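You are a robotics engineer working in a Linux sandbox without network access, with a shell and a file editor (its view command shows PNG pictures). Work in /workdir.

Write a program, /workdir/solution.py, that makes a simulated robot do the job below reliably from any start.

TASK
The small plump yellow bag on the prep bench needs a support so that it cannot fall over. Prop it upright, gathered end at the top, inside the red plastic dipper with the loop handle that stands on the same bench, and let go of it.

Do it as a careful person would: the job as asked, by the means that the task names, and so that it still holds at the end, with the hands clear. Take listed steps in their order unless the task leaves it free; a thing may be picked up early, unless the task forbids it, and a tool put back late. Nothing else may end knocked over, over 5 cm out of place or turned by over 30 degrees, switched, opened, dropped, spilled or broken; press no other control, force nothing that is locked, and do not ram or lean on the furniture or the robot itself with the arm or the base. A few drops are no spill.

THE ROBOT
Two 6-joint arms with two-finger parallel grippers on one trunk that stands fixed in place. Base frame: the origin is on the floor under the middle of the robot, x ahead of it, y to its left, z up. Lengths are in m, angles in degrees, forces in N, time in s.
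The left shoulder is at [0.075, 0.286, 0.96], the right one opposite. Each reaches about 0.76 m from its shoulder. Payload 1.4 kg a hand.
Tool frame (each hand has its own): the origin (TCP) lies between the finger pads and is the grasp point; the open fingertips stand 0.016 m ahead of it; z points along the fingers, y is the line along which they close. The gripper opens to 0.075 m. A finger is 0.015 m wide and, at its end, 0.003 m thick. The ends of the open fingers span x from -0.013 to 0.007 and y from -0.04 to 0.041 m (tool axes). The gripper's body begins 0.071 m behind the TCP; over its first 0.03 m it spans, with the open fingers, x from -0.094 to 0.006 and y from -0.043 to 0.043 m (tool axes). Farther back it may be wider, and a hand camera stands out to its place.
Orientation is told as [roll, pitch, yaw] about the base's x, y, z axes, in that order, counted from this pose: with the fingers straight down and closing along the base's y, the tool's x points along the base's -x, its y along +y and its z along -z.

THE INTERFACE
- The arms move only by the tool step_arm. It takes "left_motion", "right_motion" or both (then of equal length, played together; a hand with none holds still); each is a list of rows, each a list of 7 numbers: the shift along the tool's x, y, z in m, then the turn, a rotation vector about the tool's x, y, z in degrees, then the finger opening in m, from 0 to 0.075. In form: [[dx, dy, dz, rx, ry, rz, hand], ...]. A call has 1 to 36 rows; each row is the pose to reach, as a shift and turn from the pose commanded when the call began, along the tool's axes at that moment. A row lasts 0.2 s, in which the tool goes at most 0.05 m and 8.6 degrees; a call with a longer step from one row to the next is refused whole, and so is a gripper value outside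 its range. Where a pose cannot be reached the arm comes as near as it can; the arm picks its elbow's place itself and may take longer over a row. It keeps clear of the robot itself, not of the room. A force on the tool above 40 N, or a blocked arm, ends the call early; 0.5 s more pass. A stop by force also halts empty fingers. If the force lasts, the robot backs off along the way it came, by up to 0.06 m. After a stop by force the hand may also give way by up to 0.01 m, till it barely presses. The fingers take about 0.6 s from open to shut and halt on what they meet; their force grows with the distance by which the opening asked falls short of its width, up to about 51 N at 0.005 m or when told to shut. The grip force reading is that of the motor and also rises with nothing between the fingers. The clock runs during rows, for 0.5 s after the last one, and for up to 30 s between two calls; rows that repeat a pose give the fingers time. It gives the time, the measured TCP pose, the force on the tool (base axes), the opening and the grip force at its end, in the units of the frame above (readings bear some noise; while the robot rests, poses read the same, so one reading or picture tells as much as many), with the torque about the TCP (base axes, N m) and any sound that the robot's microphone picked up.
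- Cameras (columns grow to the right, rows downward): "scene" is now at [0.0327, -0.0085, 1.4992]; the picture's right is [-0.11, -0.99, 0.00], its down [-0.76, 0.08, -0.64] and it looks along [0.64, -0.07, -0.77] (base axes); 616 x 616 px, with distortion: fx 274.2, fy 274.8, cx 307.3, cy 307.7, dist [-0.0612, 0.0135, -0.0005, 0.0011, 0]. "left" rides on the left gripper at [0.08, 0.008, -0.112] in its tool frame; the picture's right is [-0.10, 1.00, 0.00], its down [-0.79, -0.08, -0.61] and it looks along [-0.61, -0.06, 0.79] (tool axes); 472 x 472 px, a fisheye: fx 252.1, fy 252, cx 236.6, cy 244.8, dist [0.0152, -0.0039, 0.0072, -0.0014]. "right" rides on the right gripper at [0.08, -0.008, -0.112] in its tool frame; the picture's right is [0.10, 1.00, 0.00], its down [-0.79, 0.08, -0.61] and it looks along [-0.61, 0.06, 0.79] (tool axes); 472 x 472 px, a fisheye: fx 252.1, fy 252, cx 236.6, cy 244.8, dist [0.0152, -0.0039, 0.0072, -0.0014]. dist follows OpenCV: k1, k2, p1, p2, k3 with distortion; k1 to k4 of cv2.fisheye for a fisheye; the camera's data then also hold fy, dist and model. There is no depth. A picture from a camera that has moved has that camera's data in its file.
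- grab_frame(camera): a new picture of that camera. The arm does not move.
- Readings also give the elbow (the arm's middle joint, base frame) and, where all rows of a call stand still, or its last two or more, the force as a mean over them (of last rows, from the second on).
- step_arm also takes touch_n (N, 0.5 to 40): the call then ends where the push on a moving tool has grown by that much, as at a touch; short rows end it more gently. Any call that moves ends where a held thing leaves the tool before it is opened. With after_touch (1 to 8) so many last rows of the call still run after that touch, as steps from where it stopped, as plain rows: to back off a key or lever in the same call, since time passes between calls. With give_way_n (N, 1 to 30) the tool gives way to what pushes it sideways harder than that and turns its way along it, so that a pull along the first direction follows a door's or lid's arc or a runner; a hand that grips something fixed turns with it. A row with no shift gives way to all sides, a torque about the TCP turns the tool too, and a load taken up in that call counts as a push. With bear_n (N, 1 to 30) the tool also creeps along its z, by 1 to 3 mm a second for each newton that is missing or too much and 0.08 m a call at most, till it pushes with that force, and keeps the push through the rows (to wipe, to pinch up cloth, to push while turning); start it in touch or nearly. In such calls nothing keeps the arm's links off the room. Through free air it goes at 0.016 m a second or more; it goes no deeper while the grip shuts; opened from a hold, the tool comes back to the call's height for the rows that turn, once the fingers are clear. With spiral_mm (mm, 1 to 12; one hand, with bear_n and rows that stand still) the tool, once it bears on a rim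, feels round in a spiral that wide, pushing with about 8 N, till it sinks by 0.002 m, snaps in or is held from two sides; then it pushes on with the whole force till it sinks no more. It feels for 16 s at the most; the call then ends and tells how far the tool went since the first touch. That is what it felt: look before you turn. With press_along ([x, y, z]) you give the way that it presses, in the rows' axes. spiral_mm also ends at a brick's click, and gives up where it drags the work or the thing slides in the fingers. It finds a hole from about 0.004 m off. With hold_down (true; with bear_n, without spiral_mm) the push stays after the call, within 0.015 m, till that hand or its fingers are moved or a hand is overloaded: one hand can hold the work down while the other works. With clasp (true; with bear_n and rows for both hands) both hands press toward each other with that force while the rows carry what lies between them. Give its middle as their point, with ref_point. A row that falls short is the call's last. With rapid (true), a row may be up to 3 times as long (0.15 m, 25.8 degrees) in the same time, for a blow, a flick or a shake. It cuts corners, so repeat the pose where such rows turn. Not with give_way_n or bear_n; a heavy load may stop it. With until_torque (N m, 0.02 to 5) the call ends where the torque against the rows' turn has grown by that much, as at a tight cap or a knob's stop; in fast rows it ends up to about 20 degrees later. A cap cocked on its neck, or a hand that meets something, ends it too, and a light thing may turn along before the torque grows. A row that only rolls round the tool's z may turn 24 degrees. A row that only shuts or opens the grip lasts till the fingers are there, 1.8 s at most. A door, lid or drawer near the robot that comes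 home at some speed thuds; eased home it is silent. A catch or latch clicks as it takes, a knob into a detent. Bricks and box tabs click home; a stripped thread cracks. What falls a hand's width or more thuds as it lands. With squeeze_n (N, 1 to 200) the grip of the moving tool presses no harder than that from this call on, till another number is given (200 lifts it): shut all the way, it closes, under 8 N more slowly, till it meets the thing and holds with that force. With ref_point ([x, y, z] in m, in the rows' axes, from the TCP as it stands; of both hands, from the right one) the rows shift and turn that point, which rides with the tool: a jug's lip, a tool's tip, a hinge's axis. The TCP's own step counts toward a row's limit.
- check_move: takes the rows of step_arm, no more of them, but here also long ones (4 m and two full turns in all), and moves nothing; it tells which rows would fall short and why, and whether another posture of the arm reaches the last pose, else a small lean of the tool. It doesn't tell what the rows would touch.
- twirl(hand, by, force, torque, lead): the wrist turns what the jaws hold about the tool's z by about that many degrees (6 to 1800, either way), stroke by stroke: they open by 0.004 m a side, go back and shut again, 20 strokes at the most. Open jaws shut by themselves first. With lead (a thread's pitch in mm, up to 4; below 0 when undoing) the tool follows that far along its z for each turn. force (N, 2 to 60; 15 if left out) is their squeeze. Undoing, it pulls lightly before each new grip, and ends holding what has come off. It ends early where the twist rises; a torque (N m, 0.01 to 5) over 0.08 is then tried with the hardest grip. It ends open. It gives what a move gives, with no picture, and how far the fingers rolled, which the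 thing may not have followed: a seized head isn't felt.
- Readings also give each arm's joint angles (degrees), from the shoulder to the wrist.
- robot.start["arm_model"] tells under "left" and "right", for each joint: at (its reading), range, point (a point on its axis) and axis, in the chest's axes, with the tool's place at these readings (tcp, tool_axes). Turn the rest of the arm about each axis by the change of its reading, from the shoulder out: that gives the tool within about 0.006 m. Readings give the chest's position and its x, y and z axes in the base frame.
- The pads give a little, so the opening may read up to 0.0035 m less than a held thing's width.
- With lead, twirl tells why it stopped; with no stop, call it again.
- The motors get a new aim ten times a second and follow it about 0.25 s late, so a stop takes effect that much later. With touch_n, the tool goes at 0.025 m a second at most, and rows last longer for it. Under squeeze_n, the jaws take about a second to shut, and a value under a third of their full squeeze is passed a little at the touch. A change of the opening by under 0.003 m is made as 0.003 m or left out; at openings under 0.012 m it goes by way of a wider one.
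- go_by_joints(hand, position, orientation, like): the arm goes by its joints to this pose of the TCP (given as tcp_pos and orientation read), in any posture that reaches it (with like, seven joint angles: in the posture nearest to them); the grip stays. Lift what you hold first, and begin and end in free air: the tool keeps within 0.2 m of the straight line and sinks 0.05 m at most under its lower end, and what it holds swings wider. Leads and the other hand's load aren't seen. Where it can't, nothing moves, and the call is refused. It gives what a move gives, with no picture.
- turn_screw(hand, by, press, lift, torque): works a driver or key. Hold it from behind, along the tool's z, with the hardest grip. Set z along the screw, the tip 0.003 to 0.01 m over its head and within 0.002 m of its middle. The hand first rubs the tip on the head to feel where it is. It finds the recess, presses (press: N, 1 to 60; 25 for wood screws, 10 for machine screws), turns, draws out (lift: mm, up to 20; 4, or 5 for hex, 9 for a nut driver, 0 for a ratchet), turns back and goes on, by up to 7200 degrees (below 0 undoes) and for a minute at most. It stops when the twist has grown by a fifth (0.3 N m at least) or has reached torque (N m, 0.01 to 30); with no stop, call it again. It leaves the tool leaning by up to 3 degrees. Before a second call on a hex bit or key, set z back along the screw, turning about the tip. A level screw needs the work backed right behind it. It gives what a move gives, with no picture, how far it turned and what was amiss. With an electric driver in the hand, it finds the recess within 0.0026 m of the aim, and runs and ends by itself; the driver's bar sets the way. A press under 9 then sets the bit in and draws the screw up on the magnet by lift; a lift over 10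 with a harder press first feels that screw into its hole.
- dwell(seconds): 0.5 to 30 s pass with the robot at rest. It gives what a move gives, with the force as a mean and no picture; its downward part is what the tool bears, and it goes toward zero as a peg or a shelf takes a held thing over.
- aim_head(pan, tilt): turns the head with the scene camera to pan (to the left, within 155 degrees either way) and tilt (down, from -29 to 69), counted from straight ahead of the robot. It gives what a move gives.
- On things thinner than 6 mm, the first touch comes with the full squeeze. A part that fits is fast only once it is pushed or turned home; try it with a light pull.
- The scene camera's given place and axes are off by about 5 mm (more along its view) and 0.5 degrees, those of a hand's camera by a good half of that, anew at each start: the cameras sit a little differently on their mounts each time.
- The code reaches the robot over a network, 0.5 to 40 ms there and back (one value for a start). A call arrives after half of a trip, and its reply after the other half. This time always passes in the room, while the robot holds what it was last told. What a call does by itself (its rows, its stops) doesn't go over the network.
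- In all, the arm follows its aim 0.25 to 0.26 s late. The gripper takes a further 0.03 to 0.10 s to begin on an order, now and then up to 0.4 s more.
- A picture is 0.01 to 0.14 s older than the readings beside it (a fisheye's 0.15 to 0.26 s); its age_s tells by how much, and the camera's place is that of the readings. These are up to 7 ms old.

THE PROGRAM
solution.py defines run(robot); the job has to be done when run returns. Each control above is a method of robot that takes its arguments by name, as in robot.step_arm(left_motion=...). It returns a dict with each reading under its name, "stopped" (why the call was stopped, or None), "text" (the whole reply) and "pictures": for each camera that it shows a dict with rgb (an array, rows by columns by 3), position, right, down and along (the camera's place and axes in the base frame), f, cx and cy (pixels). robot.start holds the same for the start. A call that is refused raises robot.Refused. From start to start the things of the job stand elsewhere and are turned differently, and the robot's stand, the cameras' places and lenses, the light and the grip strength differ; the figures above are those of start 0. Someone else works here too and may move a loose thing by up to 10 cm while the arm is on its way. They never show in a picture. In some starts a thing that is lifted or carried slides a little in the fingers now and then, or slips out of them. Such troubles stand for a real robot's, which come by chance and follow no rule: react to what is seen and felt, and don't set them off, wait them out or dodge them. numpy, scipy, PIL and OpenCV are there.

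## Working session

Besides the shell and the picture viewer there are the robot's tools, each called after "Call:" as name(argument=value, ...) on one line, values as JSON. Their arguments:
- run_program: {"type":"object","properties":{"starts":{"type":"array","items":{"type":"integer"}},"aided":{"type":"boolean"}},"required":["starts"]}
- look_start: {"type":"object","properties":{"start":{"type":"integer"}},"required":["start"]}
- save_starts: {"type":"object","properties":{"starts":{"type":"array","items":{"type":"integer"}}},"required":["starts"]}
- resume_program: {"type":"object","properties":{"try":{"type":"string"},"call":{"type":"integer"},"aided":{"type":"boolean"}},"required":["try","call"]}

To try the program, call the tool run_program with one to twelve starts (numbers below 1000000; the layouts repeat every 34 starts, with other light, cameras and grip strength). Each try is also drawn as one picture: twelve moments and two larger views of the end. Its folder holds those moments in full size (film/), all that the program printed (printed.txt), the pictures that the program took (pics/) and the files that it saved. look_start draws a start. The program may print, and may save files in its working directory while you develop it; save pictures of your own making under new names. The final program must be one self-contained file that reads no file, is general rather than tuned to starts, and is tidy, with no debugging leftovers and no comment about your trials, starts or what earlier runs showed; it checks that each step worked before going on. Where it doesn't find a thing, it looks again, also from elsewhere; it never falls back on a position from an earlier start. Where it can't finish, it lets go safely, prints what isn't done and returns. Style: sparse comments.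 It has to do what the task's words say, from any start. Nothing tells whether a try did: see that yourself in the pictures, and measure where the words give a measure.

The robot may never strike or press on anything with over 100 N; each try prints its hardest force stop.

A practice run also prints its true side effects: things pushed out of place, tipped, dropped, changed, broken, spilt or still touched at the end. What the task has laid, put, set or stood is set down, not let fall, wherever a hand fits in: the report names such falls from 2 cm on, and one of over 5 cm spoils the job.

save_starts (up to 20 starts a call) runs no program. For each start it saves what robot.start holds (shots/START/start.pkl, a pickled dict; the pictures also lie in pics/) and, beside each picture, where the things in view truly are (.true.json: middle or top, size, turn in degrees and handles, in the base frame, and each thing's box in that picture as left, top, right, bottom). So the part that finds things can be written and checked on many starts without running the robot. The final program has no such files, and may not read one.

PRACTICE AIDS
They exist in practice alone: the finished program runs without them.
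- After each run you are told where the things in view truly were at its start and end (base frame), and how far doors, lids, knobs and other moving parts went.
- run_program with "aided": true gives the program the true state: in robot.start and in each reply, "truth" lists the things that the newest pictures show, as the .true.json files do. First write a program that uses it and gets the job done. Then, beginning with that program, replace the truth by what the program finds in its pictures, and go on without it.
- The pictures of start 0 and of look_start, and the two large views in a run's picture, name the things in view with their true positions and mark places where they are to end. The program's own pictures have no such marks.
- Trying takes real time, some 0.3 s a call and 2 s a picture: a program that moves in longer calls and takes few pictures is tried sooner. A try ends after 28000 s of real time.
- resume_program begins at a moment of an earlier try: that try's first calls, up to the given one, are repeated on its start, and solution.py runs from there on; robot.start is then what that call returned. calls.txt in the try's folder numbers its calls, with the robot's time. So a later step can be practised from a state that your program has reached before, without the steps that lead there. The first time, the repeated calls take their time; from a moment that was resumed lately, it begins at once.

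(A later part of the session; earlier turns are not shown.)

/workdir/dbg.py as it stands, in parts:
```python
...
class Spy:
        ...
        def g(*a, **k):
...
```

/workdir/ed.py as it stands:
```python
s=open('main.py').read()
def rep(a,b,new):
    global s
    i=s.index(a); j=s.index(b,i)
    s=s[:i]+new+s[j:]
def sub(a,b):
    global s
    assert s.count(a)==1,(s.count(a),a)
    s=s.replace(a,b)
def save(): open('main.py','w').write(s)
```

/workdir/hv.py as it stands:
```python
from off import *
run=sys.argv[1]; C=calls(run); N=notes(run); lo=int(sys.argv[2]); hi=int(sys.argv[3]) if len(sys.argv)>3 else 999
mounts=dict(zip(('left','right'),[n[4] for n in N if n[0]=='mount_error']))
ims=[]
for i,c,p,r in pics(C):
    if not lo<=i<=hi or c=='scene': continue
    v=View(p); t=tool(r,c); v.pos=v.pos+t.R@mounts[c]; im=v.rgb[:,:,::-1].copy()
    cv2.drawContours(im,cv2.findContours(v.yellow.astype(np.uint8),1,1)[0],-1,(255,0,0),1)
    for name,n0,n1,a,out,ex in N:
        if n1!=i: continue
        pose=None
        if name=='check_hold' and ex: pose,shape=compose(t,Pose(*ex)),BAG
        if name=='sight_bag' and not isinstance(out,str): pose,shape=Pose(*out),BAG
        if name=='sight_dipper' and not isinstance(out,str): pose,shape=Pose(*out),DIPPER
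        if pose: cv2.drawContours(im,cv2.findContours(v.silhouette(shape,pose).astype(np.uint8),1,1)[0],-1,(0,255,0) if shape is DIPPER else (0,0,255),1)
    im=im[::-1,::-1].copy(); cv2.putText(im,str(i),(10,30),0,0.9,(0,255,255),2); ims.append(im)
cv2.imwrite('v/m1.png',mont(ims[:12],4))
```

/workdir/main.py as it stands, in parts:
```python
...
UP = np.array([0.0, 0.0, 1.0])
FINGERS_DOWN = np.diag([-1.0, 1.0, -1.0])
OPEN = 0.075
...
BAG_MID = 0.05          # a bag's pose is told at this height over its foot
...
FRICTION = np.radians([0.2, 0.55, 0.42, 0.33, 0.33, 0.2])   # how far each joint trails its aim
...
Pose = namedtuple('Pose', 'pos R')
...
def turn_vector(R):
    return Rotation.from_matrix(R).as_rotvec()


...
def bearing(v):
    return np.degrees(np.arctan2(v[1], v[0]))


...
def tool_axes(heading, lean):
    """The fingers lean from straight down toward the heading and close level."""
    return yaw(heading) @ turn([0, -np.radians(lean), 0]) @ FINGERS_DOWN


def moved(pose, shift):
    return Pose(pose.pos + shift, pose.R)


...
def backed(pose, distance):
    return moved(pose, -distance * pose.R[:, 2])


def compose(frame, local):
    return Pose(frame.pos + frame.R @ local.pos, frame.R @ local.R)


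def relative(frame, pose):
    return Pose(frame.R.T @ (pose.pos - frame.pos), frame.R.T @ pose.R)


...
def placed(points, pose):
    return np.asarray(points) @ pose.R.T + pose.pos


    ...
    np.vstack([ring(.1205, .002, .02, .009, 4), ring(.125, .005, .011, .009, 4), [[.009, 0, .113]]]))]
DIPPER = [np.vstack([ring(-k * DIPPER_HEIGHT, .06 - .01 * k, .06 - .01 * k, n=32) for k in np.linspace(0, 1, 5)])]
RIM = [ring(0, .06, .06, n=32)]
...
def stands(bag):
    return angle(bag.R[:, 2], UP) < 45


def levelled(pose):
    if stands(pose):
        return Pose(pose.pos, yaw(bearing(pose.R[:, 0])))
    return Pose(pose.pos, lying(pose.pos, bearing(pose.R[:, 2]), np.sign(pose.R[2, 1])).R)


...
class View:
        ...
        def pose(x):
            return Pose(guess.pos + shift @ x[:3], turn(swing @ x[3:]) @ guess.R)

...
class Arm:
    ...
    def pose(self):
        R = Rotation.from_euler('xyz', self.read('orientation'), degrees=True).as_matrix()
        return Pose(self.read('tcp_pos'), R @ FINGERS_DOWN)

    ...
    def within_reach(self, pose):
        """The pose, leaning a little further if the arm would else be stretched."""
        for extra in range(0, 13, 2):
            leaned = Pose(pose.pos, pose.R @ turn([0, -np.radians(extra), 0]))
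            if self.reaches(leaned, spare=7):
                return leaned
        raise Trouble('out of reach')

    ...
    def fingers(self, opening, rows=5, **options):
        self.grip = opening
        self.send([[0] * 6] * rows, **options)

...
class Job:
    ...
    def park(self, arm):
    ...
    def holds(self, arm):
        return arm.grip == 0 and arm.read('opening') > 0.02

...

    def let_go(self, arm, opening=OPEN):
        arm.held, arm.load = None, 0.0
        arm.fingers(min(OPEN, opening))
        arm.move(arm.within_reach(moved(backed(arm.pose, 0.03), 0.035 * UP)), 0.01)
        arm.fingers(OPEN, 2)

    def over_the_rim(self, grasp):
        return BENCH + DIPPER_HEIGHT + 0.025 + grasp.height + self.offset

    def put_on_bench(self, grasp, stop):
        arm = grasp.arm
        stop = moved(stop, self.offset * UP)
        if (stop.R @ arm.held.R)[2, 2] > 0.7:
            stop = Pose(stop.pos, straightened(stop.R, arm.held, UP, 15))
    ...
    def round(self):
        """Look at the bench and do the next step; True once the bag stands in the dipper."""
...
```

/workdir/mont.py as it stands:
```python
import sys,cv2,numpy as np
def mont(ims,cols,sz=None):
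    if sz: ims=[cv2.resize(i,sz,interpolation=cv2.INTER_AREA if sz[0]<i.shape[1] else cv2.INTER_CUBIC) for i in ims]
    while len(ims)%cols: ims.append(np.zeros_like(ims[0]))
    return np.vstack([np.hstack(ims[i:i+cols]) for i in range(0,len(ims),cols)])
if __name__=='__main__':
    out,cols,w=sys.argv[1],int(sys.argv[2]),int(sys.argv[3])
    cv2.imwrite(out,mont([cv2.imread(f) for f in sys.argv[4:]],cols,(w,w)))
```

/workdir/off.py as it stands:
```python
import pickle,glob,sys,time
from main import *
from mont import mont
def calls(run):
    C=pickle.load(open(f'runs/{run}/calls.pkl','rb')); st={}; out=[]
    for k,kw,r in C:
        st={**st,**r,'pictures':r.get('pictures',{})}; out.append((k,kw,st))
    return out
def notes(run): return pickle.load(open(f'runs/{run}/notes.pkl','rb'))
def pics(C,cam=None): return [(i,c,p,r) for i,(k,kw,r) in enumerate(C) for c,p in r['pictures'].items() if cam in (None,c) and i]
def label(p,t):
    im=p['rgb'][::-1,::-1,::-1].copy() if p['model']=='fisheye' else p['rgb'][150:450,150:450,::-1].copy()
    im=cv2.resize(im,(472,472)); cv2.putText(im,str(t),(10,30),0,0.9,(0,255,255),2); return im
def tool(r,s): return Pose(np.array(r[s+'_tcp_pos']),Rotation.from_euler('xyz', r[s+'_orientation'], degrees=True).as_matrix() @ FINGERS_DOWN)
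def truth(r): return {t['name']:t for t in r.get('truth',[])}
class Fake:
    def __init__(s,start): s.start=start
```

View /workdir/runs/013_start0/film.png

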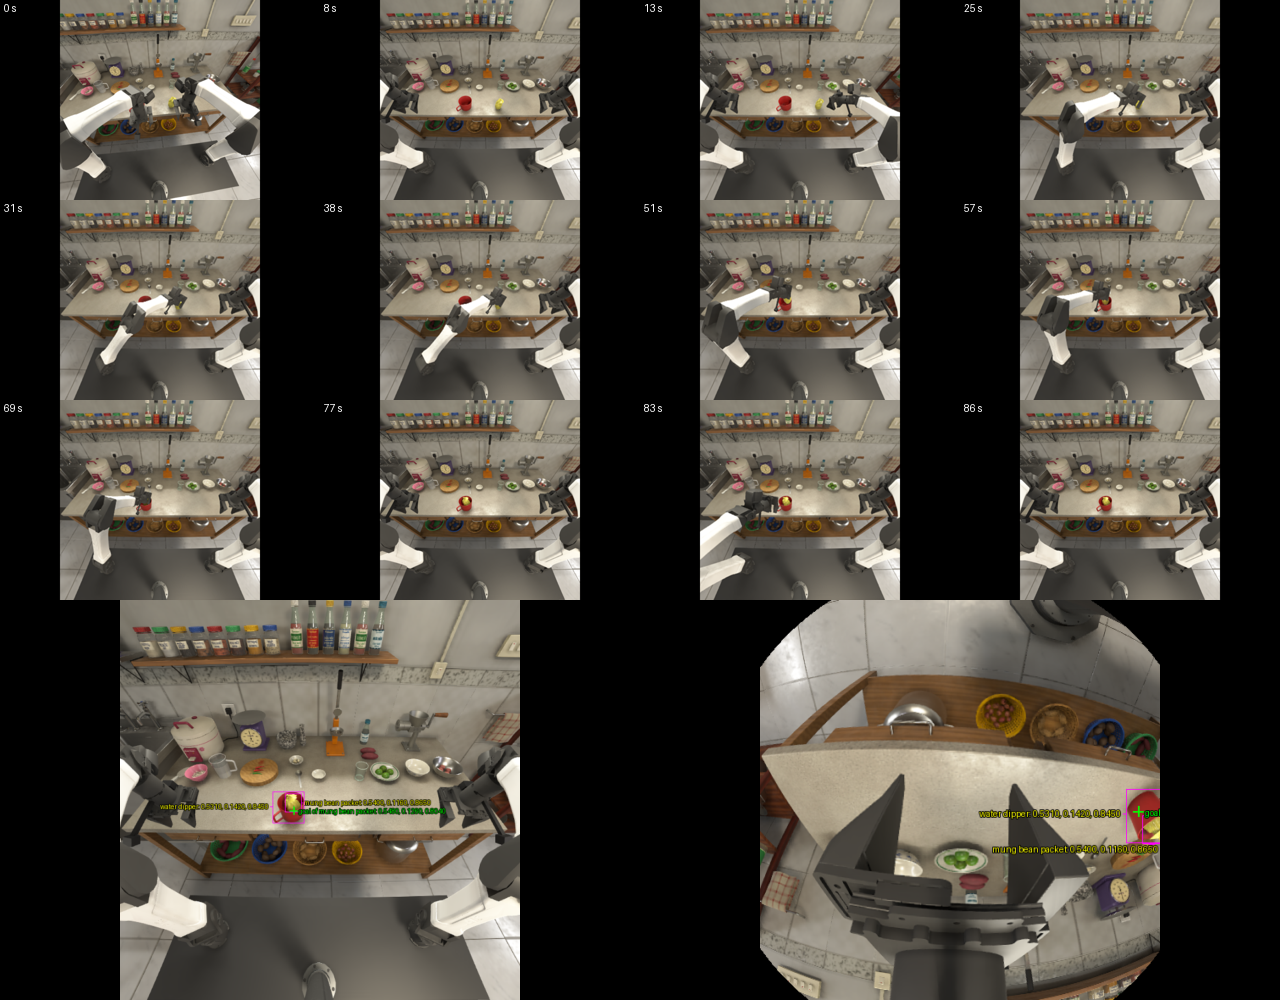

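```bash
cd /workdir && python3 - <<'E'
from off import *
C=calls('013_start0')
for i in range(46,54):
    k,kw,r=C[i]
    print(i,k,r['t'],r['left_tcp_pos'],r['left_orientation'],r['left_wrist_force'],r['left_torque'],r['left_opening'],r['left_grasp_force'],r['left_joint angles'],r['stopped'])
    if k=='step_arm': print('   rows',len(kw['left_motion']),np.round(kw['left_motion'][-1],4))
print(C[50][2]['text'])
E
ls runs/013_start0/film; python3 hv.py 013_start0 35 60
```

```text
46 step_arm 65.6 [0.5649, 0.1296, 0.8661] [4.7, -47.7, -22.5] [-4.1, 1.3, 1.0] [-0.06, -0.09, -0.04] 0.0523 14.5 [19.6, 32.9, 0.0, 99.6, -0.4, 92.5, -2.0] None
   rows 3 [-0.0017  0.0042  0.001  -0.1174  0.2204  0.0879  0.    ]
47 step_arm 67.2 [0.5644, 0.1278, 0.8658] [4.7, -48.0, -22.7] [-0.7, 0.9, 1.9] [-0.04, -0.1, -0.04] 0.052 15.7 [19.8, 32.9, 0.0, 100.0, -1.0, 92.5, -1.9] None
   rows 3 [ 1.2000e-02 -5.7000e-03 -2.0000e-04  7.6760e-01  1.6417e+00 -7.1100e-02
  0.0000e+00]
48 grab_frame 67.2 [0.5644, 0.1278, 0.8658] [4.7, -48.0, -22.7] [-0.7, 0.9, 1.9] [-0.04, -0.1, -0.04] 0.052 15.7 [19.8, 32.9, 0.0, 100.0, -1.0, 92.5, -1.9] None
49 step_arm 68.9 [0.5638, 0.1276, 0.8651] [4.6, -47.8, -22.7] [-1.2, 0.1, 1.3] [-0.04, -0.1, -0.04] 0.065 0.0 [19.8, 32.9, 0.0, 100.0, -0.9, 92.5, -1.9] None
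   rows 5 [0.    0.    0.    0.    0.    0.    0.065]
50 step_arm 71.1 [0.5346, 0.1401, 0.9035] [5.2, -44.4, -22.4] [3.4, -0.8, -3.5] [0.04, -0.01, -0.04] 0.065 0.1 [19.9, 24.6, 0.0, 101.1, 9.7, 93.4, -1.8] None
   rows 8 [-3.6900e-02  3.1000e-03 -5.9900e-02 -6.3340e-01 -1.5927e+00 -1.4000e-03
  6.5000e-02]
51 step_arm 72.2 [0.5311, 0.1424, 0.8993] [5.3, -43.2, -22.4] [-0.5, 0.7, -0.9] [0.02, 0.07, -0.02] 0.0749 0.0 [19.8, 24.8, 0.0, 101.3, 10.6, 93.5, -1.9] None
   rows 2 [0.    0.    0.    0.    0.    0.    0.075]
52 step_arm 73.9 [0.4937, 0.1498, 1.018] [5.3, -44.2, -22.8] [-0.7, 0.8, -2.1] [0.02, -0.07, -0.01] 0.0749 0.0 [20.6, 11.0, 0.0, 92.5, 32.2, 93.8, -1.5] None
   rows 6 [-0.0361  0.004  -0.1072 -0.0044 -0.3341 -0.0729  0.075 ]
53 step_arm 77.3 [0.3298, 0.4294, 1.0398] [-0.2, -9.5, 0.3] [-3.1, -2.1, -3.0] [0.02, -0.02, 0.06] 0.0749 0.0 [-24.5, 8.4, 0.0, 80.9, 82.1, 85.9, -23.9] None
   rows 14 [  0.174    0.2155  -0.1742  -5.4546  35.8561 -18.8327   0.075 ]
t: 71.1
left_tcp_pos: [0.5346, 0.1401, 0.9035]
left_orientation: [5.2, -44.4, -22.4]
left_wrist_force: [3.4, -0.8, -3.5]
left_mean force: [3.23, -0.85, -3.56]
left_torque: [0.04, -0.01, -0.04]
left_opening: 0.065
left_grasp_force: 0.1
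left_joint angles: [19.9, 24.6, 0.0, 101.1, 9.7, 93.4, -1.8]
left_elbow: [0.182, 0.2561, 1.1999]
right_tcp_pos: [0.3293, -0.4302, 1.0377]
right_orientation: [0.3, -9.9, 0.4]
right_wrist_force: [-3.1, 1.6, -2.1]
right_mean force: [-2.45, 2.16, -1.96]
right_torque: [-0.01, -0.03, 0.05]
right_opening: 0.0749
right_grasp_force: 0.0
right_joint angles: [-24.8, 8.0, 0.0, 81.8, 81.4, 85.5, -24.8]
right_elbow: [0.1121, -0.324, 1.2208]
left joints allow a turn about the tool's z of: [120.0, -120.0]
chest position: [-0.0, -0.0001, 0.9599]
chest axes: [[1.0, 0.0, 0.0], [0.0, 1.0, 0.0], [0.0, 0.0, 1.0]]
head pan, tilt: [0.1, 50.0]
00_0s.png
01_8s.png
02_13s.png
03_25s.png
04_31s.png
05_38s.png
06_51s.png
07_57s.png
08_69s.png
09_77s.png
10_83s.png
11_86s.png
```

View /workdir/v/m1.png

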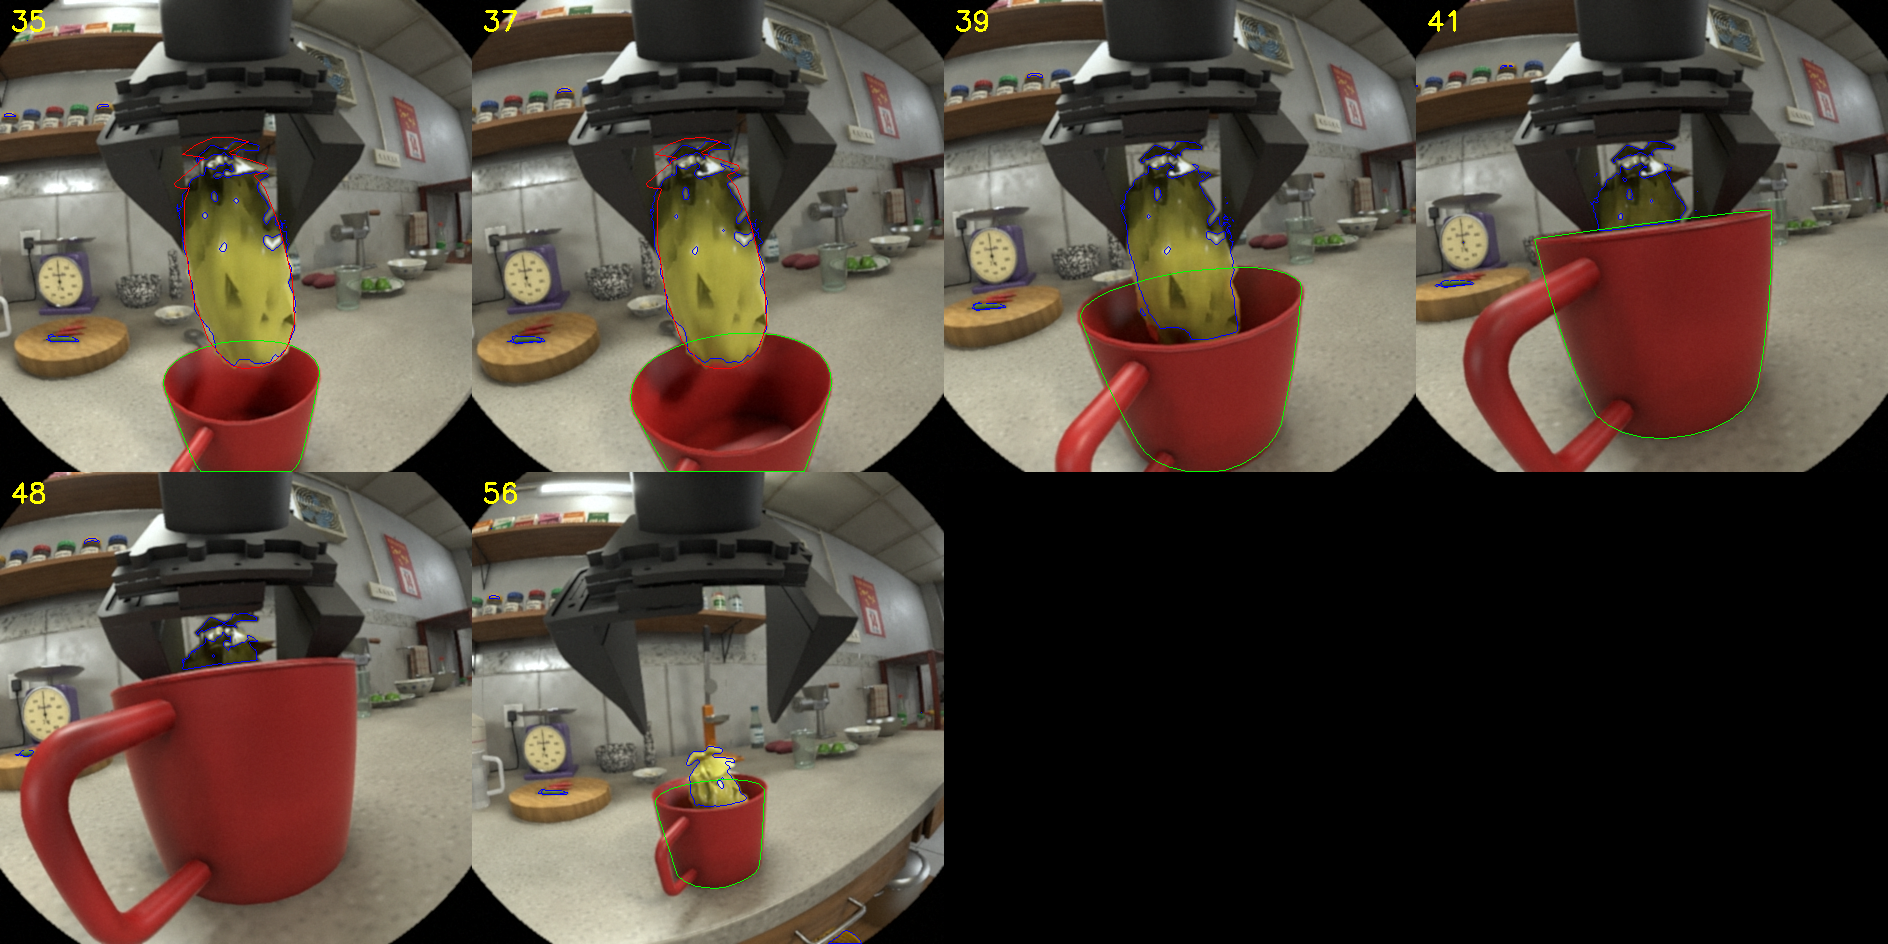

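```bash
cd /workdir && cat side.py; sed -n 46,54p runs/013_start0/calls.txt; cat > x5.py <<'E'


def run(robot):
    import pickle
    def tell(cam, name):
        r = robot.grab_frame(camera=cam)
        cv2.imwrite(name + '.png', r['pictures'][cam]['rgb'][:, :, ::-1])
        print(name, r['left_tcp_pos'], r['left_opening'], [(t['name'], t.get('centre', t.get('top')), t['yaw'], t.get('tilt')) for t in r['truth'] if 'dipper' in t['name'] or 'mung' in t['name']])
    tell('left', 'a_left'); tell('scene', 'a_scene')
    R = tool_axes(65, 55)
    robot.go_by_joints(hand='right', position=[0.49, -0.06, 0.92], orientation=Rotation.from_matrix(R @ FINGERS_DOWN).as_euler('xyz', degrees=True).tolist())
    tell('right', 'b_right'); tell('left', 'b_left')
E
cat main.py x5.py > solution.py
```

```text
_td = Job.touch_down
def _side(self, arm):
    other = [a for a in self.arms if a is not arm][0]
    p = arm.pose.pos; h = other.outward(p) + (-15 if other.side == 'left' else 15)
    if np.linalg.norm(other.pose.pos - other.home.pos) < 0.03:
        other.move(other.within_reach(Pose(np.r_[p[:2], 0.96] - 0.15 * level(h), tool_axes(h, 45))))
    other.look()
def _td2(self, arm, goal, beyond=0.015):
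    out = _td(self, arm, goal, beyond)
    if beyond == 0.015: _side(self, arm); self.watch = True
    return out
Job.touch_down = _td2
_f = Arm.fingers
def _f2(self, *a, **k):
    _f(self, *a, **k)
    if getattr(self.job, 'watch', 0): _side(self.job, self)
Arm.fingers = _f2
46 65.6 s step_arm
47 67.2 s step_arm
48 67.2 s grab_frame
49 68.9 s step_arm
50 71.1 s step_arm
51 72.2 s step_arm
52 73.9 s step_arm
53 77.3 s step_arm
54 77.3 s grab_frame
```

Call:
resume_program(try="013_start0", call=50, aided=true)

```text
start 0: the program crashed; ended at 71 s after 1 calls; force stops 0; side effects: mung bean packet is still touched; picture: runs/014_start0/film.png
truly, at the start (base frame, m): mung bean packet middle [0.534, -0.179, 0.857], turned -66.0 degrees; water dipper middle [0.532, 0.145, 0.845], turned 138.0 degrees
truly, at the end (base frame, m): mung bean packet middle [0.541, 0.116, 0.868], turned -36.0 degrees; dipper top [0.548, 0.126, 0.804], turned 137.0 degrees; water dipper middle [0.531, 0.142, 0.845], turned 137.0 degrees; spoon drawer middle [0.653, 0.02, 0.689], slid to 0.0 (shut 0.0, open 0.315); soup spoon middle [0.789, 0.11, 0.806], turned 10.0 degrees; sauce dish middle [0.81, 0.0, 0.813], turned -90.0 degrees; chilli middle [0.8, 0.353, 0.834], turned -90.0 degrees; chilli middle [0.827, 0.353, 0.834], turned -75.0 degrees; round chopping block middle [0.84, 0.35, 0.815], turned -90.0 degrees; chilli middle [0.855, 0.352, 0.834], turned -60.0 degrees; garlic clove middle [0.929, 0.146, 0.818], turned -120.0 degrees; garlic dish middle [0.94, 0.14, 0.814], turned -90.0 degrees
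truly, parts that move: spoon drawer slides from 0 (shut) to 315 (open) mm: 0 at the start, 0 to 0 on the way, 0 at the end; utensil drawer slides from 0 (shut) to 315 (open) mm: 0 at the start, 0 to 0 on the way, 0 at the end
Traceback (most recent call last):
  File "solution.py", line 1002, in run
    tell('left', 'a_left'); tell('scene', 'a_scene')
    ~~~~^^^^^^^^^^^^^^^^^^
  File "solution.py", line 1001, in tell
    print(name, r['left_tcp_pos'], r['left_opening'], [(t['name'], t.get('centre', t.get('top')), t['yaw'], t.get('tilt')) for t in r['truth'] if 'dipper' in t['name'] or 'mung' in t['name']])
                ~^^^^^^^^^^^^^^^^
KeyError: 'left_tcp_pos'
```

```bash
cd /workdir && sed -i "s/r\['left_tcp_pos'\], r\['left_opening'\], //" x5.py && cat main.py x5.py > solution.py
```

```text
(no output)
```

Call:
resume_program(try="013_start0", call=50, aided=true)

```text
start 0: the program ran to its end; ended at 72 s after 5 calls; force stops 0; side effects: mung bean packet is still touched; mung bean packet does not stay where it was left; picture: runs/015_start0/film.png
truly, at the start (base frame, m): mung bean packet middle [0.534, -0.179, 0.857], turned -66.0 degrees; water dipper middle [0.532, 0.145, 0.845], turned 138.0 degrees
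truly, at the end (base frame, m): mung bean packet middle [0.541, 0.116, 0.868], turned -36.0 degrees; water dipper middle [0.531, 0.142, 0.845], turned 137.0 degrees; spoon drawer middle [0.653, 0.02, 0.689], slid to 0.0 (shut 0.0, open 0.315); soup spoon middle [0.789, 0.11, 0.806], turned 10.0 degrees; sauce dish middle [0.81, 0.0, 0.813], turned -90.0 degrees; chilli middle [0.8, 0.353, 0.834], turned -90.0 degrees; juice glass middle [0.8, -0.235, 0.848], turned -90.0 degrees; chilli middle [0.827, 0.353, 0.834], turned -75.0 degrees; round chopping block middle [0.84, 0.35, 0.815], turned -90.0 degrees; chilli middle [0.855, 0.352, 0.834], turned -60.0 degrees; garlic clove middle [0.929, 0.146, 0.818], turned -120.0 degrees; garlic dish middle [0.94, 0.14, 0.814], turned -90.0 degrees
truly, parts that move: spoon drawer slides from 0 (shut) to 315 (open) mm: 0 at the start, 0 to 0 on the way, 0 at the end
a_left [('mung bean packet', [0.541, 0.116, 0.868], -36.0, 19), ('dipper', [0.548, 0.126, 0.804], 137.0, None), ('water dipper', [0.531, 0.142, 0.845], 137.0, 0)]
a_scene [('mung bean packet', [0.541, 0.116, 0.868], -36.0, 19), ('dipper', [0.548, 0.126, 0.804], 137.0, None), ('water dipper', [0.531, 0.142, 0.845], 137.0, 0)]
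b_right [('mung bean packet', [0.541, 0.116, 0.868], -36.0, 19), ('water dipper', [0.531, 0.142, 0.845], 137.0, 0)]
b_left [('mung bean packet', [0.541, 0.116, 0.868], -36.0, 19), ('water dipper', [0.531, 0.142, 0.845], 137.0, 0)]
```

```bash
cd /workdir && d=$(ls -d runs/015_start0) && python3 - <<'E'
import cv2,numpy as np
d='runs/015_start0/'
a=cv2.imread(d+'a_left.png')[::-1,::-1]; b=cv2.imread(d+'b_right.png')[::-1,::-1]
cv2.imwrite('v/m1.png',np.hstack([cv2.resize(x,None,fx=2,fy=2,interpolation=cv2.INTER_CUBIC) for x in (a,b)]))
E
```

```text
(no output)
```

View /workdir/v/m1.png

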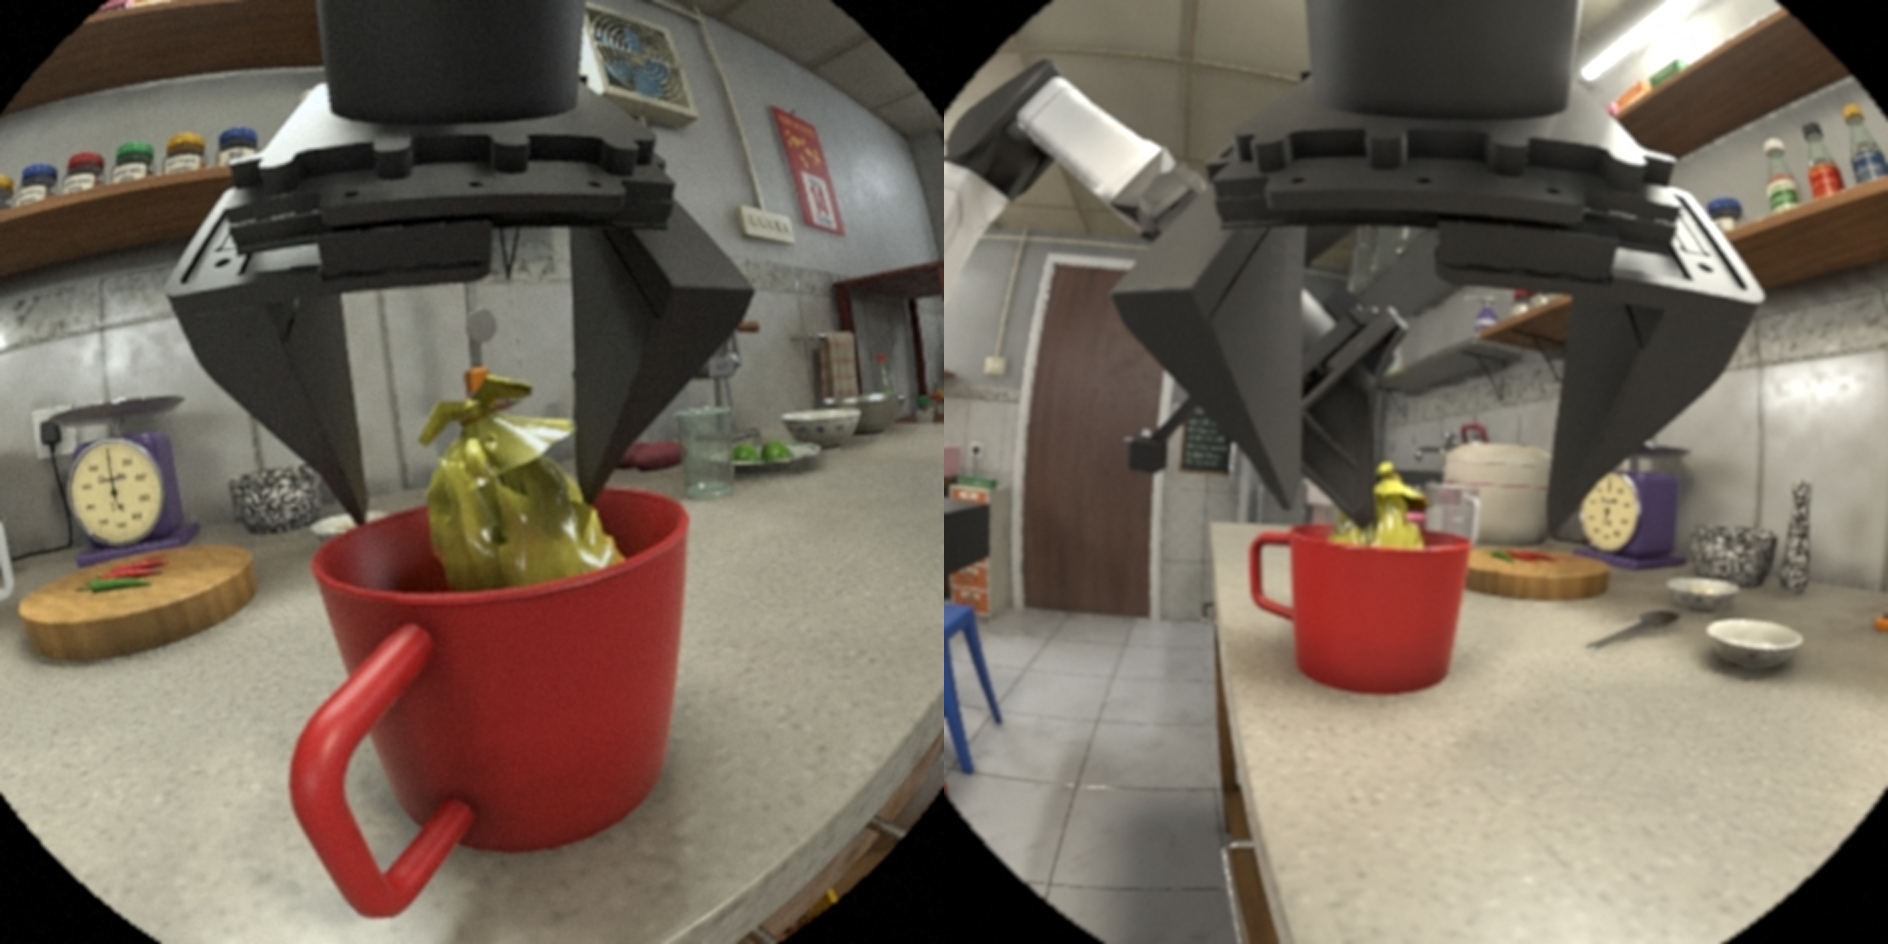

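```bash
cd /workdir && cat > ret.py <<'E'
from off import *
for r in sorted(sum((glob.glob(f'runs/{p}_*') for p in sys.argv[1:]),[])):
    run=r[5:]
    try: C=calls(run); N=notes(run)
    except Exception: continue
    for name,n0,n1,a,out,ex in N:
        if name!='let_go': continue
        s=a[1]
        m=[n for n in N if n[0]=='move' and n0<n[2]<=n1]
        if not m or C[n0][2][s+'_opening']<0.02: continue
        m=m[0]; g=Pose(*m[3][1]); t=tool(C[m[2]][2],s)
        h=[n for n in N if n[0]=='check_hold' and n[2]<=n0 and n[5]][-1]; held=Pose(*h[5])
        tcp=relative(held,Pose(np.zeros(3),np.eye(3)))
        print(run,s[0],'open %.4f -> %.4f'%(C[n0][2][s+'_opening'],C[n0+1][2][s+'_opening']),'err',((t.pos-g.pos)*1000).round(),'%.1f'%np.degrees(np.linalg.norm(turn_vector(t.R@g.R.T))),'tcp in bag',((tcp.pos+[0,0,.05])*1000).round(),'roll %.0f'%np.degrees(np.arcsin(held.R[1,2])), 'head %.0f'%(bearing(tcp.R[:,1])-90))
E
python3 ret.py 006 007 008 009 010 011 013
```

```text
006_start1 r open 0.0533 -> 0.0714 err [ 2. -0.  0.] 1.1 tcp in bag [ 1.  4. 68.] roll 0 head -226
006_start1 l open 0.0514 -> 0.0696 err [ 2. -1.  7.] 0.9 tcp in bag [-2. -2. 68.] roll -4 head -191
006_start2 r open 0.0529 -> 0.0709 err [ 3.  1. 10.] 1.7 tcp in bag [ 3. -3. 65.] roll 10 head 21
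006_start3 l open 0.0511 -> 0.0692 err [ 1. -3. 10.] 1.5 tcp in bag [-1. -1. 66.] roll -3 head -191
006_start4 r open 0.0515 -> 0.0697 err [1. 2. 6.] 1.1 tcp in bag [-6. -2. 65.] roll -2 head -179
006_start5 l open 0.0528 -> 0.0707 err [ 2. -1.  3.] 1.2 tcp in bag [-6. -2. 64.] roll 6 head 24
006_start6 r open 0.0523 -> 0.0701 err [ 3.  2. -1.] 0.6 tcp in bag [-2.  0. 72.] roll -2 head -198
007_start10 l open 0.0520 -> 0.0520 err [ 1. -0. -1.] 0.2 tcp in bag [ 6. -1. 72.] roll -1 head -34
007_start11 r open 0.0513 -> 0.0513 err [-0.  0. -1.] 0.3 tcp in bag [-1. -4. 65.] roll -6 head -160
007_start11 l open 0.0524 -> 0.0524 err [ 0.  1. -1.] 0.1 tcp in bag [-4. -2. 67.] roll -6 head -191
007_start13 l open 0.0507 -> 0.0507 err [-0. -0. -1.] 0.2 tcp in bag [ 3.  0. 70.] roll 9 head 9
007_start14 r open 0.0499 -> 0.0499 err [-0.  0. -1.] 0.3 tcp in bag [ 7. -2. 71.] roll 1 head -24
007_start15 r open 0.0504 -> 0.0503 err [-0. -0. -2.] 0.1 tcp in bag [-8.  1. 65.] roll -4 head -197
007_start16 l open 0.0583 -> 0.0583 err [ 0. -0. -1.] 0.1 tcp in bag [ 3. -4. 74.] roll 1 head 29
007_start17 l open 0.0498 -> 0.0498 err [-0.  0. -1.] 0.1 tcp in bag [-15.  -9.  67.] roll -6 head -156
007_start18 r open 0.0515 -> 0.0515 err [ 0.  0. -1.] 0.1 tcp in bag [-9. -3. 66.] roll -5 head -172
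007_start19 r open 0.0506 -> 0.0506 err [-1. -0. -2.] 0.1 tcp in bag [-7.  1. 63.] roll -4 head -195
007_start7 l open 0.0522 -> 0.0522 err [-1.  0. -1.] 0.7 tcp in bag [ 0. -1. 66.] roll 5 head -11
007_start8 r open 0.0514 -> 0.0514 err [-0. -0. -1.] 0.2 tcp in bag [-9. -3. 65.] roll -4 head -175
007_start9 l open 0.0528 -> 0.0528 err [ 0.  0. -1.] 0.2 tcp in bag [-1.  2. 68.] roll -1 head -211
008_start34 l open 0.0524 -> 0.0653 err [-0. -1. -5.] 1.2 tcp in bag [-2. -3. 67.] roll 8 head 4
008_start35 r open 0.0540 -> 0.0751 err [-1.  1. -9.] 0.4 tcp in bag [ 1. -1. 68.] roll -3 head -198
008_start35 l open 0.0508 -> 0.0637 err [ 6. -1.  0.] 1.3 tcp in bag [-3.  1. 69.] roll -0 head -197
008_start36 r open 0.0528 -> 0.0656 err [ 2. -4.  0.] 0.4 tcp in bag [ 2. -4. 67.] roll 9 head 14
008_start37 l open 0.0520 -> 0.0651 err [ -2.   0. -10.] 0.8 tcp in bag [-3. -3. 66.] roll -5 head -189
008_start38 r open 0.0531 -> 0.0660 err [1. 0. 1.] 0.5 tcp in bag [ 1. -1. 64.] roll -2 head -190
008_start39 l open 0.0528 -> 0.0659 err [-2.  1. -8.] 1.1 tcp in bag [-2. -2. 62.] roll 7 head 23
008_start40 r open 0.0507 -> 0.0637 err [3. 3. 3.] 1.7 tcp in bag [-6.  1. 77.] roll -4 head -196
008_start41 l open 0.0526 -> 0.0657 err [-1. -2. -5.] 0.8 tcp in bag [ 0. -1. 66.] roll 5 head 1
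008_start42 r open 0.0514 -> 0.0644 err [1. 1. 3.] 1.0 tcp in bag [-4. -4. 71.] roll -6 head -174
008_start43 l open 0.0516 -> 0.0646 err [ 3. -1.  2.] 0.7 tcp in bag [-0.  2. 76.] roll -0 head -207
008_start44 l open 0.0514 -> 0.0645 err [-1. -1. -7.] 0.9 tcp in bag [ 4. -2. 76.] roll -2 head -36
008_start45 r open 0.0529 -> 0.0751 err [-0.  2. -5.] 0.7 tcp in bag [-1. -1. 59.] roll -2 head -163
008_start45 l open 0.0524 -> 0.0653 err [ 0.  0. -7.] 0.3 tcp in bag [-2. -3. 67.] roll -4 head -188
009_start36 r open 0.0520 -> 0.0650 err [4. 2. 4.] 1.2 tcp in bag [ 5. -3. 68.] roll 8 head 16
009_start37 l open 0.0512 -> 0.0641 err [ 0. -0. -6.] 0.3 tcp in bag [ 1. -0. 70.] roll -1 head -197
009_start39 l open 0.0522 -> 0.0650 err [-2. -1. -7.] 0.8 tcp in bag [-0. -3. 66.] roll 11 head 23
010_start3400 l open 0.0530 -> 0.0660 err [ 3. -1. -2.] 0.3 tcp in bag [-1. -5. 78.] roll 6 head 11
010_start3436 r open 0.0527 -> 0.0656 err [2. 0. 3.] 0.8 tcp in bag [ 4. -3. 75.] roll 8 head 22
010_start3471 l open 0.0512 -> 0.0642 err [ 5. -2. -3.] 0.1 tcp in bag [ 3. -0. 72.] roll -1 head -192
010_start3507 l open 0.0523 -> 0.0653 err [ 4. -3. -2.] 0.4 tcp in bag [ 2. -1. 72.] roll 7 head 23
010_start3548 r open 0.0524 -> 0.0654 err [2. 3. 2.] 1.1 tcp in bag [-3. -4. 75.] roll -2 head -166
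010_start3583 l open 0.0519 -> 0.0651 err [ 1. -2. -1.] 0.4 tcp in bag [-1. -3. 66.] roll 10 head 17
010_start3618 r open 0.0510 -> 0.0640 err [3. 1. 9.] 1.4 tcp in bag [ 8. -0. 72.] roll -1 head -20
010_start3653 r open 0.0505 -> 0.0635 err [3. 1. 2.] 0.6 tcp in bag [-2. -2. 72.] roll -6 head -194
010_start3688 l open 0.0594 -> 0.0724 err [ 5. -0.  1.] 0.8 tcp in bag [ 5. -3. 80.] roll 2 head 37
010_start3723 l open 0.0513 -> 0.0645 err [-1.  2.  5.] 1.1 tcp in bag [ 2. -1. 68.] roll -4 head -150
010_start3758 r open 0.0524 -> 0.0654 err [2. 4. 5.] 1.5 tcp in bag [-2. -4. 79.] roll -5 head -174
010_start3793 r open 0.0507 -> 0.0636 err [ 2.  1. 16.] 2.9 tcp in bag [-2. -3. 74.] roll -6 head -194
011_start3 l open 0.0510 -> 0.0640 err [-1.  2. -6.] 1.1 tcp in bag [-2. -1. 75.] roll -5 head -201
011_start7 l open 0.0529 -> 0.0659 err [-2.  1. -4.] 1.1 tcp in bag [ 4. -2. 72.] roll 6 head 4
013_start0 l open 0.0520 -> 0.0650 err [ -8.   6. -17.] 3.5 tcp in bag [ 1. -2. 69.] roll 7 head 3
013_start1 r open 0.0529 -> 0.0747 err [-0. -1. -8.] 1.3 tcp in bag [-4.  2. 63.] roll -2 head -196
013_start1 l open 0.0503 -> 0.0633 err [-1. -0. -3.] 0.1 tcp in bag [-2.  0. 76.] roll -1 head -189
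013_start11 r open 0.0516 -> 0.0748 err [-1. -1. -8.] 1.0 tcp in bag [ 1. -3. 81.] roll -4 head -154
013_start11 l open 0.0516 -> 0.0645 err [ 1. -1. -6.] 0.7 tcp in bag [-3. -1. 75.] roll -7 head -189
013_start3 l open 0.0511 -> 0.0641 err [ 3. -1. -2.] 0.4 tcp in bag [ 1. -1. 75.] roll -2 head -189
```

```bash
cd /workdir && cat > x5.py <<'E'


def run(robot):
    def tell(cam, name, s):
        r = robot.grab_frame(camera=cam)
        cv2.imwrite(name + '.png', r['pictures'][cam]['rgb'][:, :, ::-1])
        print(name, s['left_tcp_pos'], s['left_orientation'], s['left_opening'], s['left_grasp_force'], [(t['name'][:4], t.get('centre', t.get('top')), t['yaw'], t.get('tilt')) for t in r['truth'] if 'water dipper' in t['name'] or 'mung' in t['name']])
    R = tool_axes(65, 45)
    s = robot.go_by_joints(hand='right', position=[0.49, -0.02, 0.975], orientation=Rotation.from_matrix(R @ FINGERS_DOWN).as_euler('xyz', degrees=True).tolist())
    tell('right', 'a0', s)
    s = robot.step_arm(left_motion=[[0, 0, 0, 0, 0, 0, 0.065]] * 5)
    tell('right', 'a1', s)
    for i in range(6):
        s = robot.step_arm(left_motion=[[-0.0369 / 6, 0.0031 / 6, -0.0599 / 6, -0.1, -0.26, 0, 0.065]] * 2)
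        tell('right', f'a{i + 2}', s)
E
cat main.py x5.py > solution.py
```

```text
(no output)
```

Call:
resume_program(try="013_start0", call=48, aided=true)

```text
start 0: the program ran to its end; ended at 76 s after 16 calls; force stops 0; side effects: mung bean packet is still touched; picture: runs/016_start0/film.png
truly, at the start (base frame, m): mung bean packet middle [0.534, -0.179, 0.857], turned -66.0 degrees; water dipper middle [0.532, 0.145, 0.845], turned 138.0 degrees
truly, at the end (base frame, m): mung bean packet middle [0.541, 0.114, 0.869], turned -36.0 degrees; water dipper middle [0.53, 0.141, 0.845], turned 136.0 degrees; spoon drawer middle [0.653, 0.02, 0.689], slid to 0.0 (shut 0.0, open 0.315); soup spoon middle [0.789, 0.11, 0.806], turned 10.0 degrees; sauce dish middle [0.81, 0.0, 0.813], turned -90.0 degrees; chilli middle [0.8, 0.353, 0.834], turned -90.0 degrees; chilli middle [0.827, 0.353, 0.834], turned -75.0 degrees; round chopping block middle [0.84, 0.35, 0.815], turned -90.0 degrees; chilli middle [0.855, 0.352, 0.834], turned -60.0 degrees; juice glass middle [0.8, -0.235, 0.848], turned -90.0 degrees; garlic clove middle [0.929, 0.146, 0.818], turned -120.0 degrees; garlic dish middle [0.94, 0.14, 0.814], turned -90.0 degrees; garlic clove middle [0.951, 0.146, 0.818], turned 120.0 degrees
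truly, parts that move: spoon drawer slides from 0 (shut) to 315 (open) mm: 0 at the start, 0 to 0 on the way, 0 at the end; utensil drawer slides from 0 (shut) to 315 (open) mm: 0 at the start, 0 to 0 on the way, 0 at the end
a0 [0.5646, 0.1287, 0.8654] [4.8, -48.0, -22.6] 0.0517 14.9 [('mung', [0.561, 0.126, 0.863], -38.0, 6), ('wate', [0.532, 0.145, 0.845], 138.0, 0)]
a1 [0.5631, 0.1277, 0.8646] [4.3, -47.6, -22.6] 0.0647 0.0 [('mung', [0.558, 0.123, 0.861], -33.0, 0), ('wate', [0.532, 0.145, 0.845], 138.0, 0)]
a2 [0.56, 0.129, 0.865] [4.3, -46.9, -22.5] 0.0647 0.5 [('mung', [0.558, 0.123, 0.862], -33.0, 0), ('wate', [0.532, 0.145, 0.845], 138.0, 0)]
a3 [0.554, 0.1311, 0.873] [4.2, -46.4, -22.5] 0.0647 0.2 [('mung', [0.557, 0.123, 0.862], -34.0, 0), ('wate', [0.532, 0.145, 0.845], 138.0, 0)]
a4 [0.5504, 0.1321, 0.8833] [4.4, -46.5, -22.5] 0.0647 0.1 [('mung', [0.557, 0.123, 0.862], -34.0, 1), ('wate', [0.532, 0.145, 0.845], 138.0, 0)]
a5 [0.545, 0.1344, 0.8902] [4.5, -45.7, -22.5] 0.0647 0.1 [('mung', [0.555, 0.123, 0.862], -37.0, 2), ('wate', [0.532, 0.145, 0.845], 138.0, 0)]
a6 [0.5406, 0.1363, 0.8994] [4.6, -45.4, -22.5] 0.0647 0.0 [('mung', [0.546, 0.114, 0.865], -35.0, 17), ('wate', [0.532, 0.144, 0.845], 137.0, 0)]
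a7 [0.5344, 0.1388, 0.9049] [4.6, -44.6, -22.4] 0.0647 0.1 [('mung', [0.541, 0.114, 0.869], -36.0, 20), ('wate', [0.53, 0.141, 0.845], 136.0, 0)]
```

```bash
cd /workdir && python3 - <<'E'
import cv2,numpy as np
from mont import mont
d='runs/016_start0/'
cv2.imwrite('v/m1.png',mont([cv2.resize(cv2.imread(d+f'a{i}.png')[::-1,::-1][220:420,130:330],None,fx=2.3,fy=2.3,interpolation=cv2.INTER_CUBIC) for i in range(8)],4))
E
```

```text
(no output)
```

View /workdir/v/m1.png

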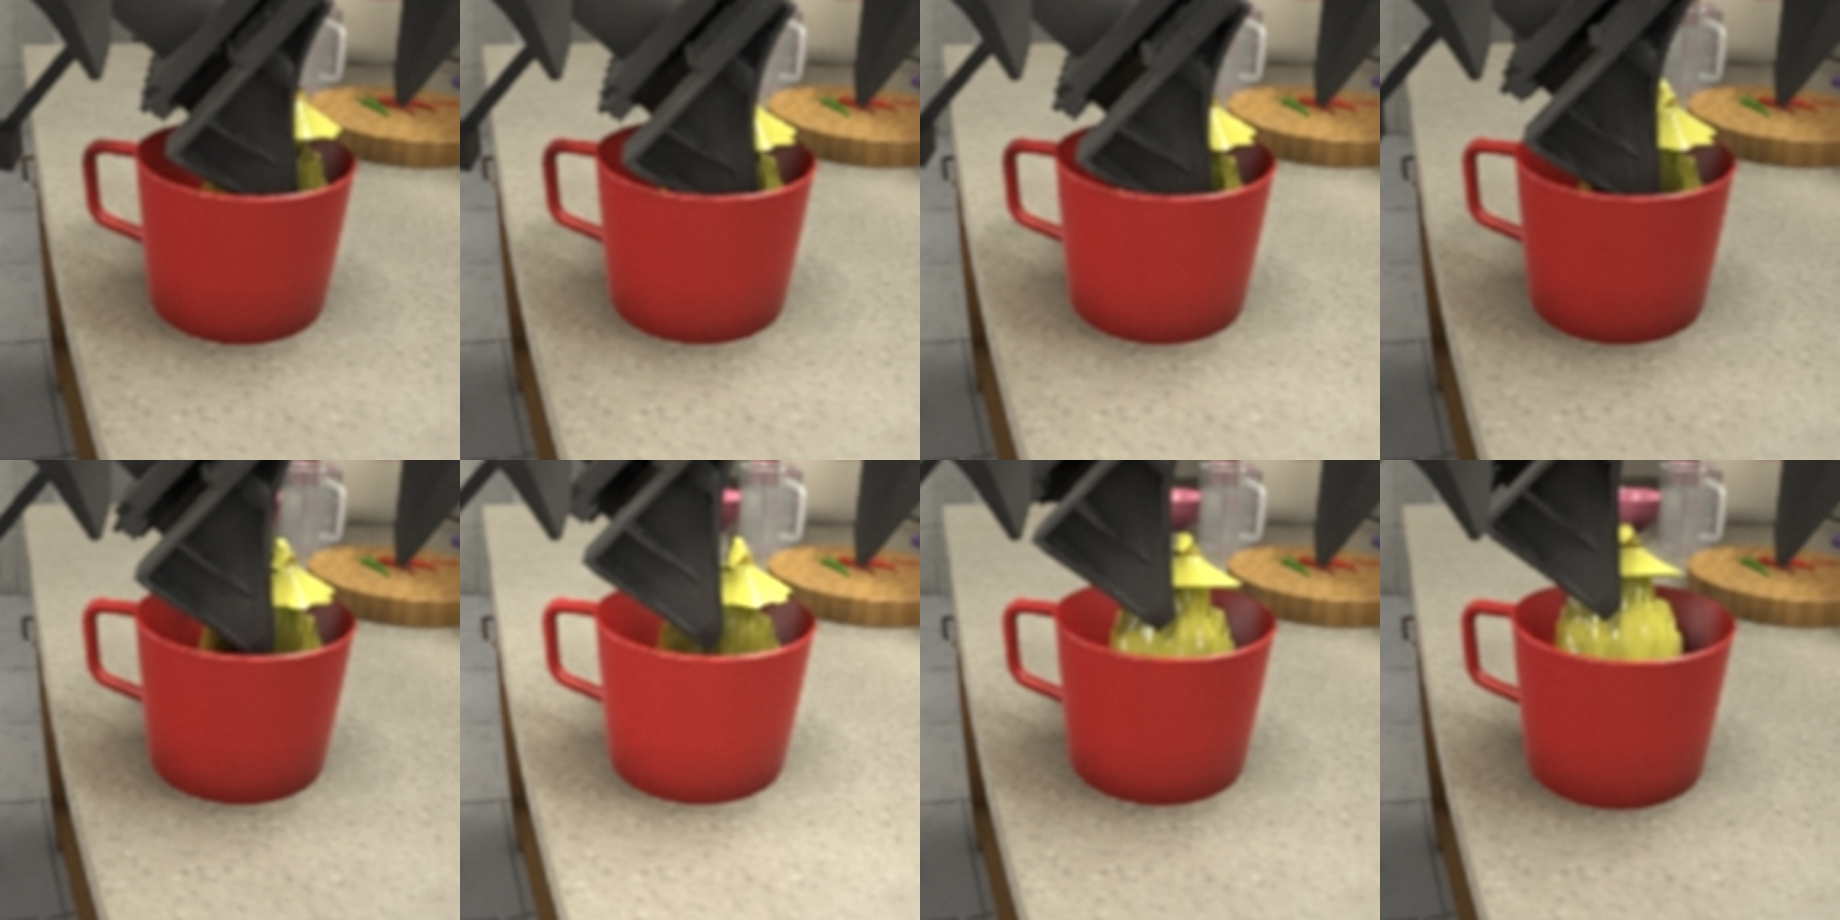

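```bash
cd /workdir && cat > e.py <<'E'
from ed import *
rep('    def let_go(self','    def over_the_rim','''    def let_go(self, arm, opening=OPEN):
        """Open and draw back, midway round the frill as it will stand, so that no pad catches under it."""
        aside = 0.0
        if self.holds(arm) and stands(bag := compose(arm.pose, arm.held)):
            frill = placed(-BAG_MID * UP, bag) + levelled(bag).R @ FRILL
            aside = np.clip(relative(arm.pose, Pose(frill, bag.R)).pos[1], -0.008, 0.008)
        arm.held, arm.load = None, 0.0
        arm.fingers(min(OPEN, opening))
        arm.move(moved(backed(arm.pose, 0.01), 0.003 * UP + aside * arm.pose.R[:, 1]), 0.006)
        arm.fingers(OPEN, 3)
        arm.move(arm.within_reach(moved(backed(arm.pose, 0.045), 0.008 * UP)), 0.01)

''')
sub("DIPPER = [np.vstack(","FRILL = np.array([.009, 0, .102])\nDIPPER = [np.vstack(")
save()
E
python3 e.py; python3 - <<'E'
from off import *
N=notes('013_start0'); h=[n for n in N if n[0]=='check_hold'][-1][5]
open('x5.py','w').write(f'''

def run(robot):
    import pickle
    robot.start.update(arm_model=pickle.loads({pickle.dumps(calls('013_start0')[0][2]['arm_model'])!r}))
    job = Job(robot); arm = job.arms[0]
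    arm.held = Pose(np.array({np.array(h[0]).tolist()}), np.array({np.array(h[1]).tolist()})); arm.grip = 0.0; arm.load = 1.0; arm.lag = FRICTION * [0, 1, 0, -1, 0, 0]
    mv = arm.move
    def move(goal, *a):
        p = arm.pose; mv(goal, *a); r = robot.grab_frame(camera='left')
        print(relative(p, goal).pos.round(4), (arm.pose.pos - goal.pos).round(4), [(t['name'][:4], t.get('centre', t.get('top')), t['yaw'], t.get('tilt')) for t in r['truth'] if 'water dipper' in t['name'] or 'mung' in t['name']])
    arm.move = move
    job.let_go(arm, 0.065); job.park(arm)
''')
E
cat main.py x5.py > solution.py
```

```text
(no output)
```

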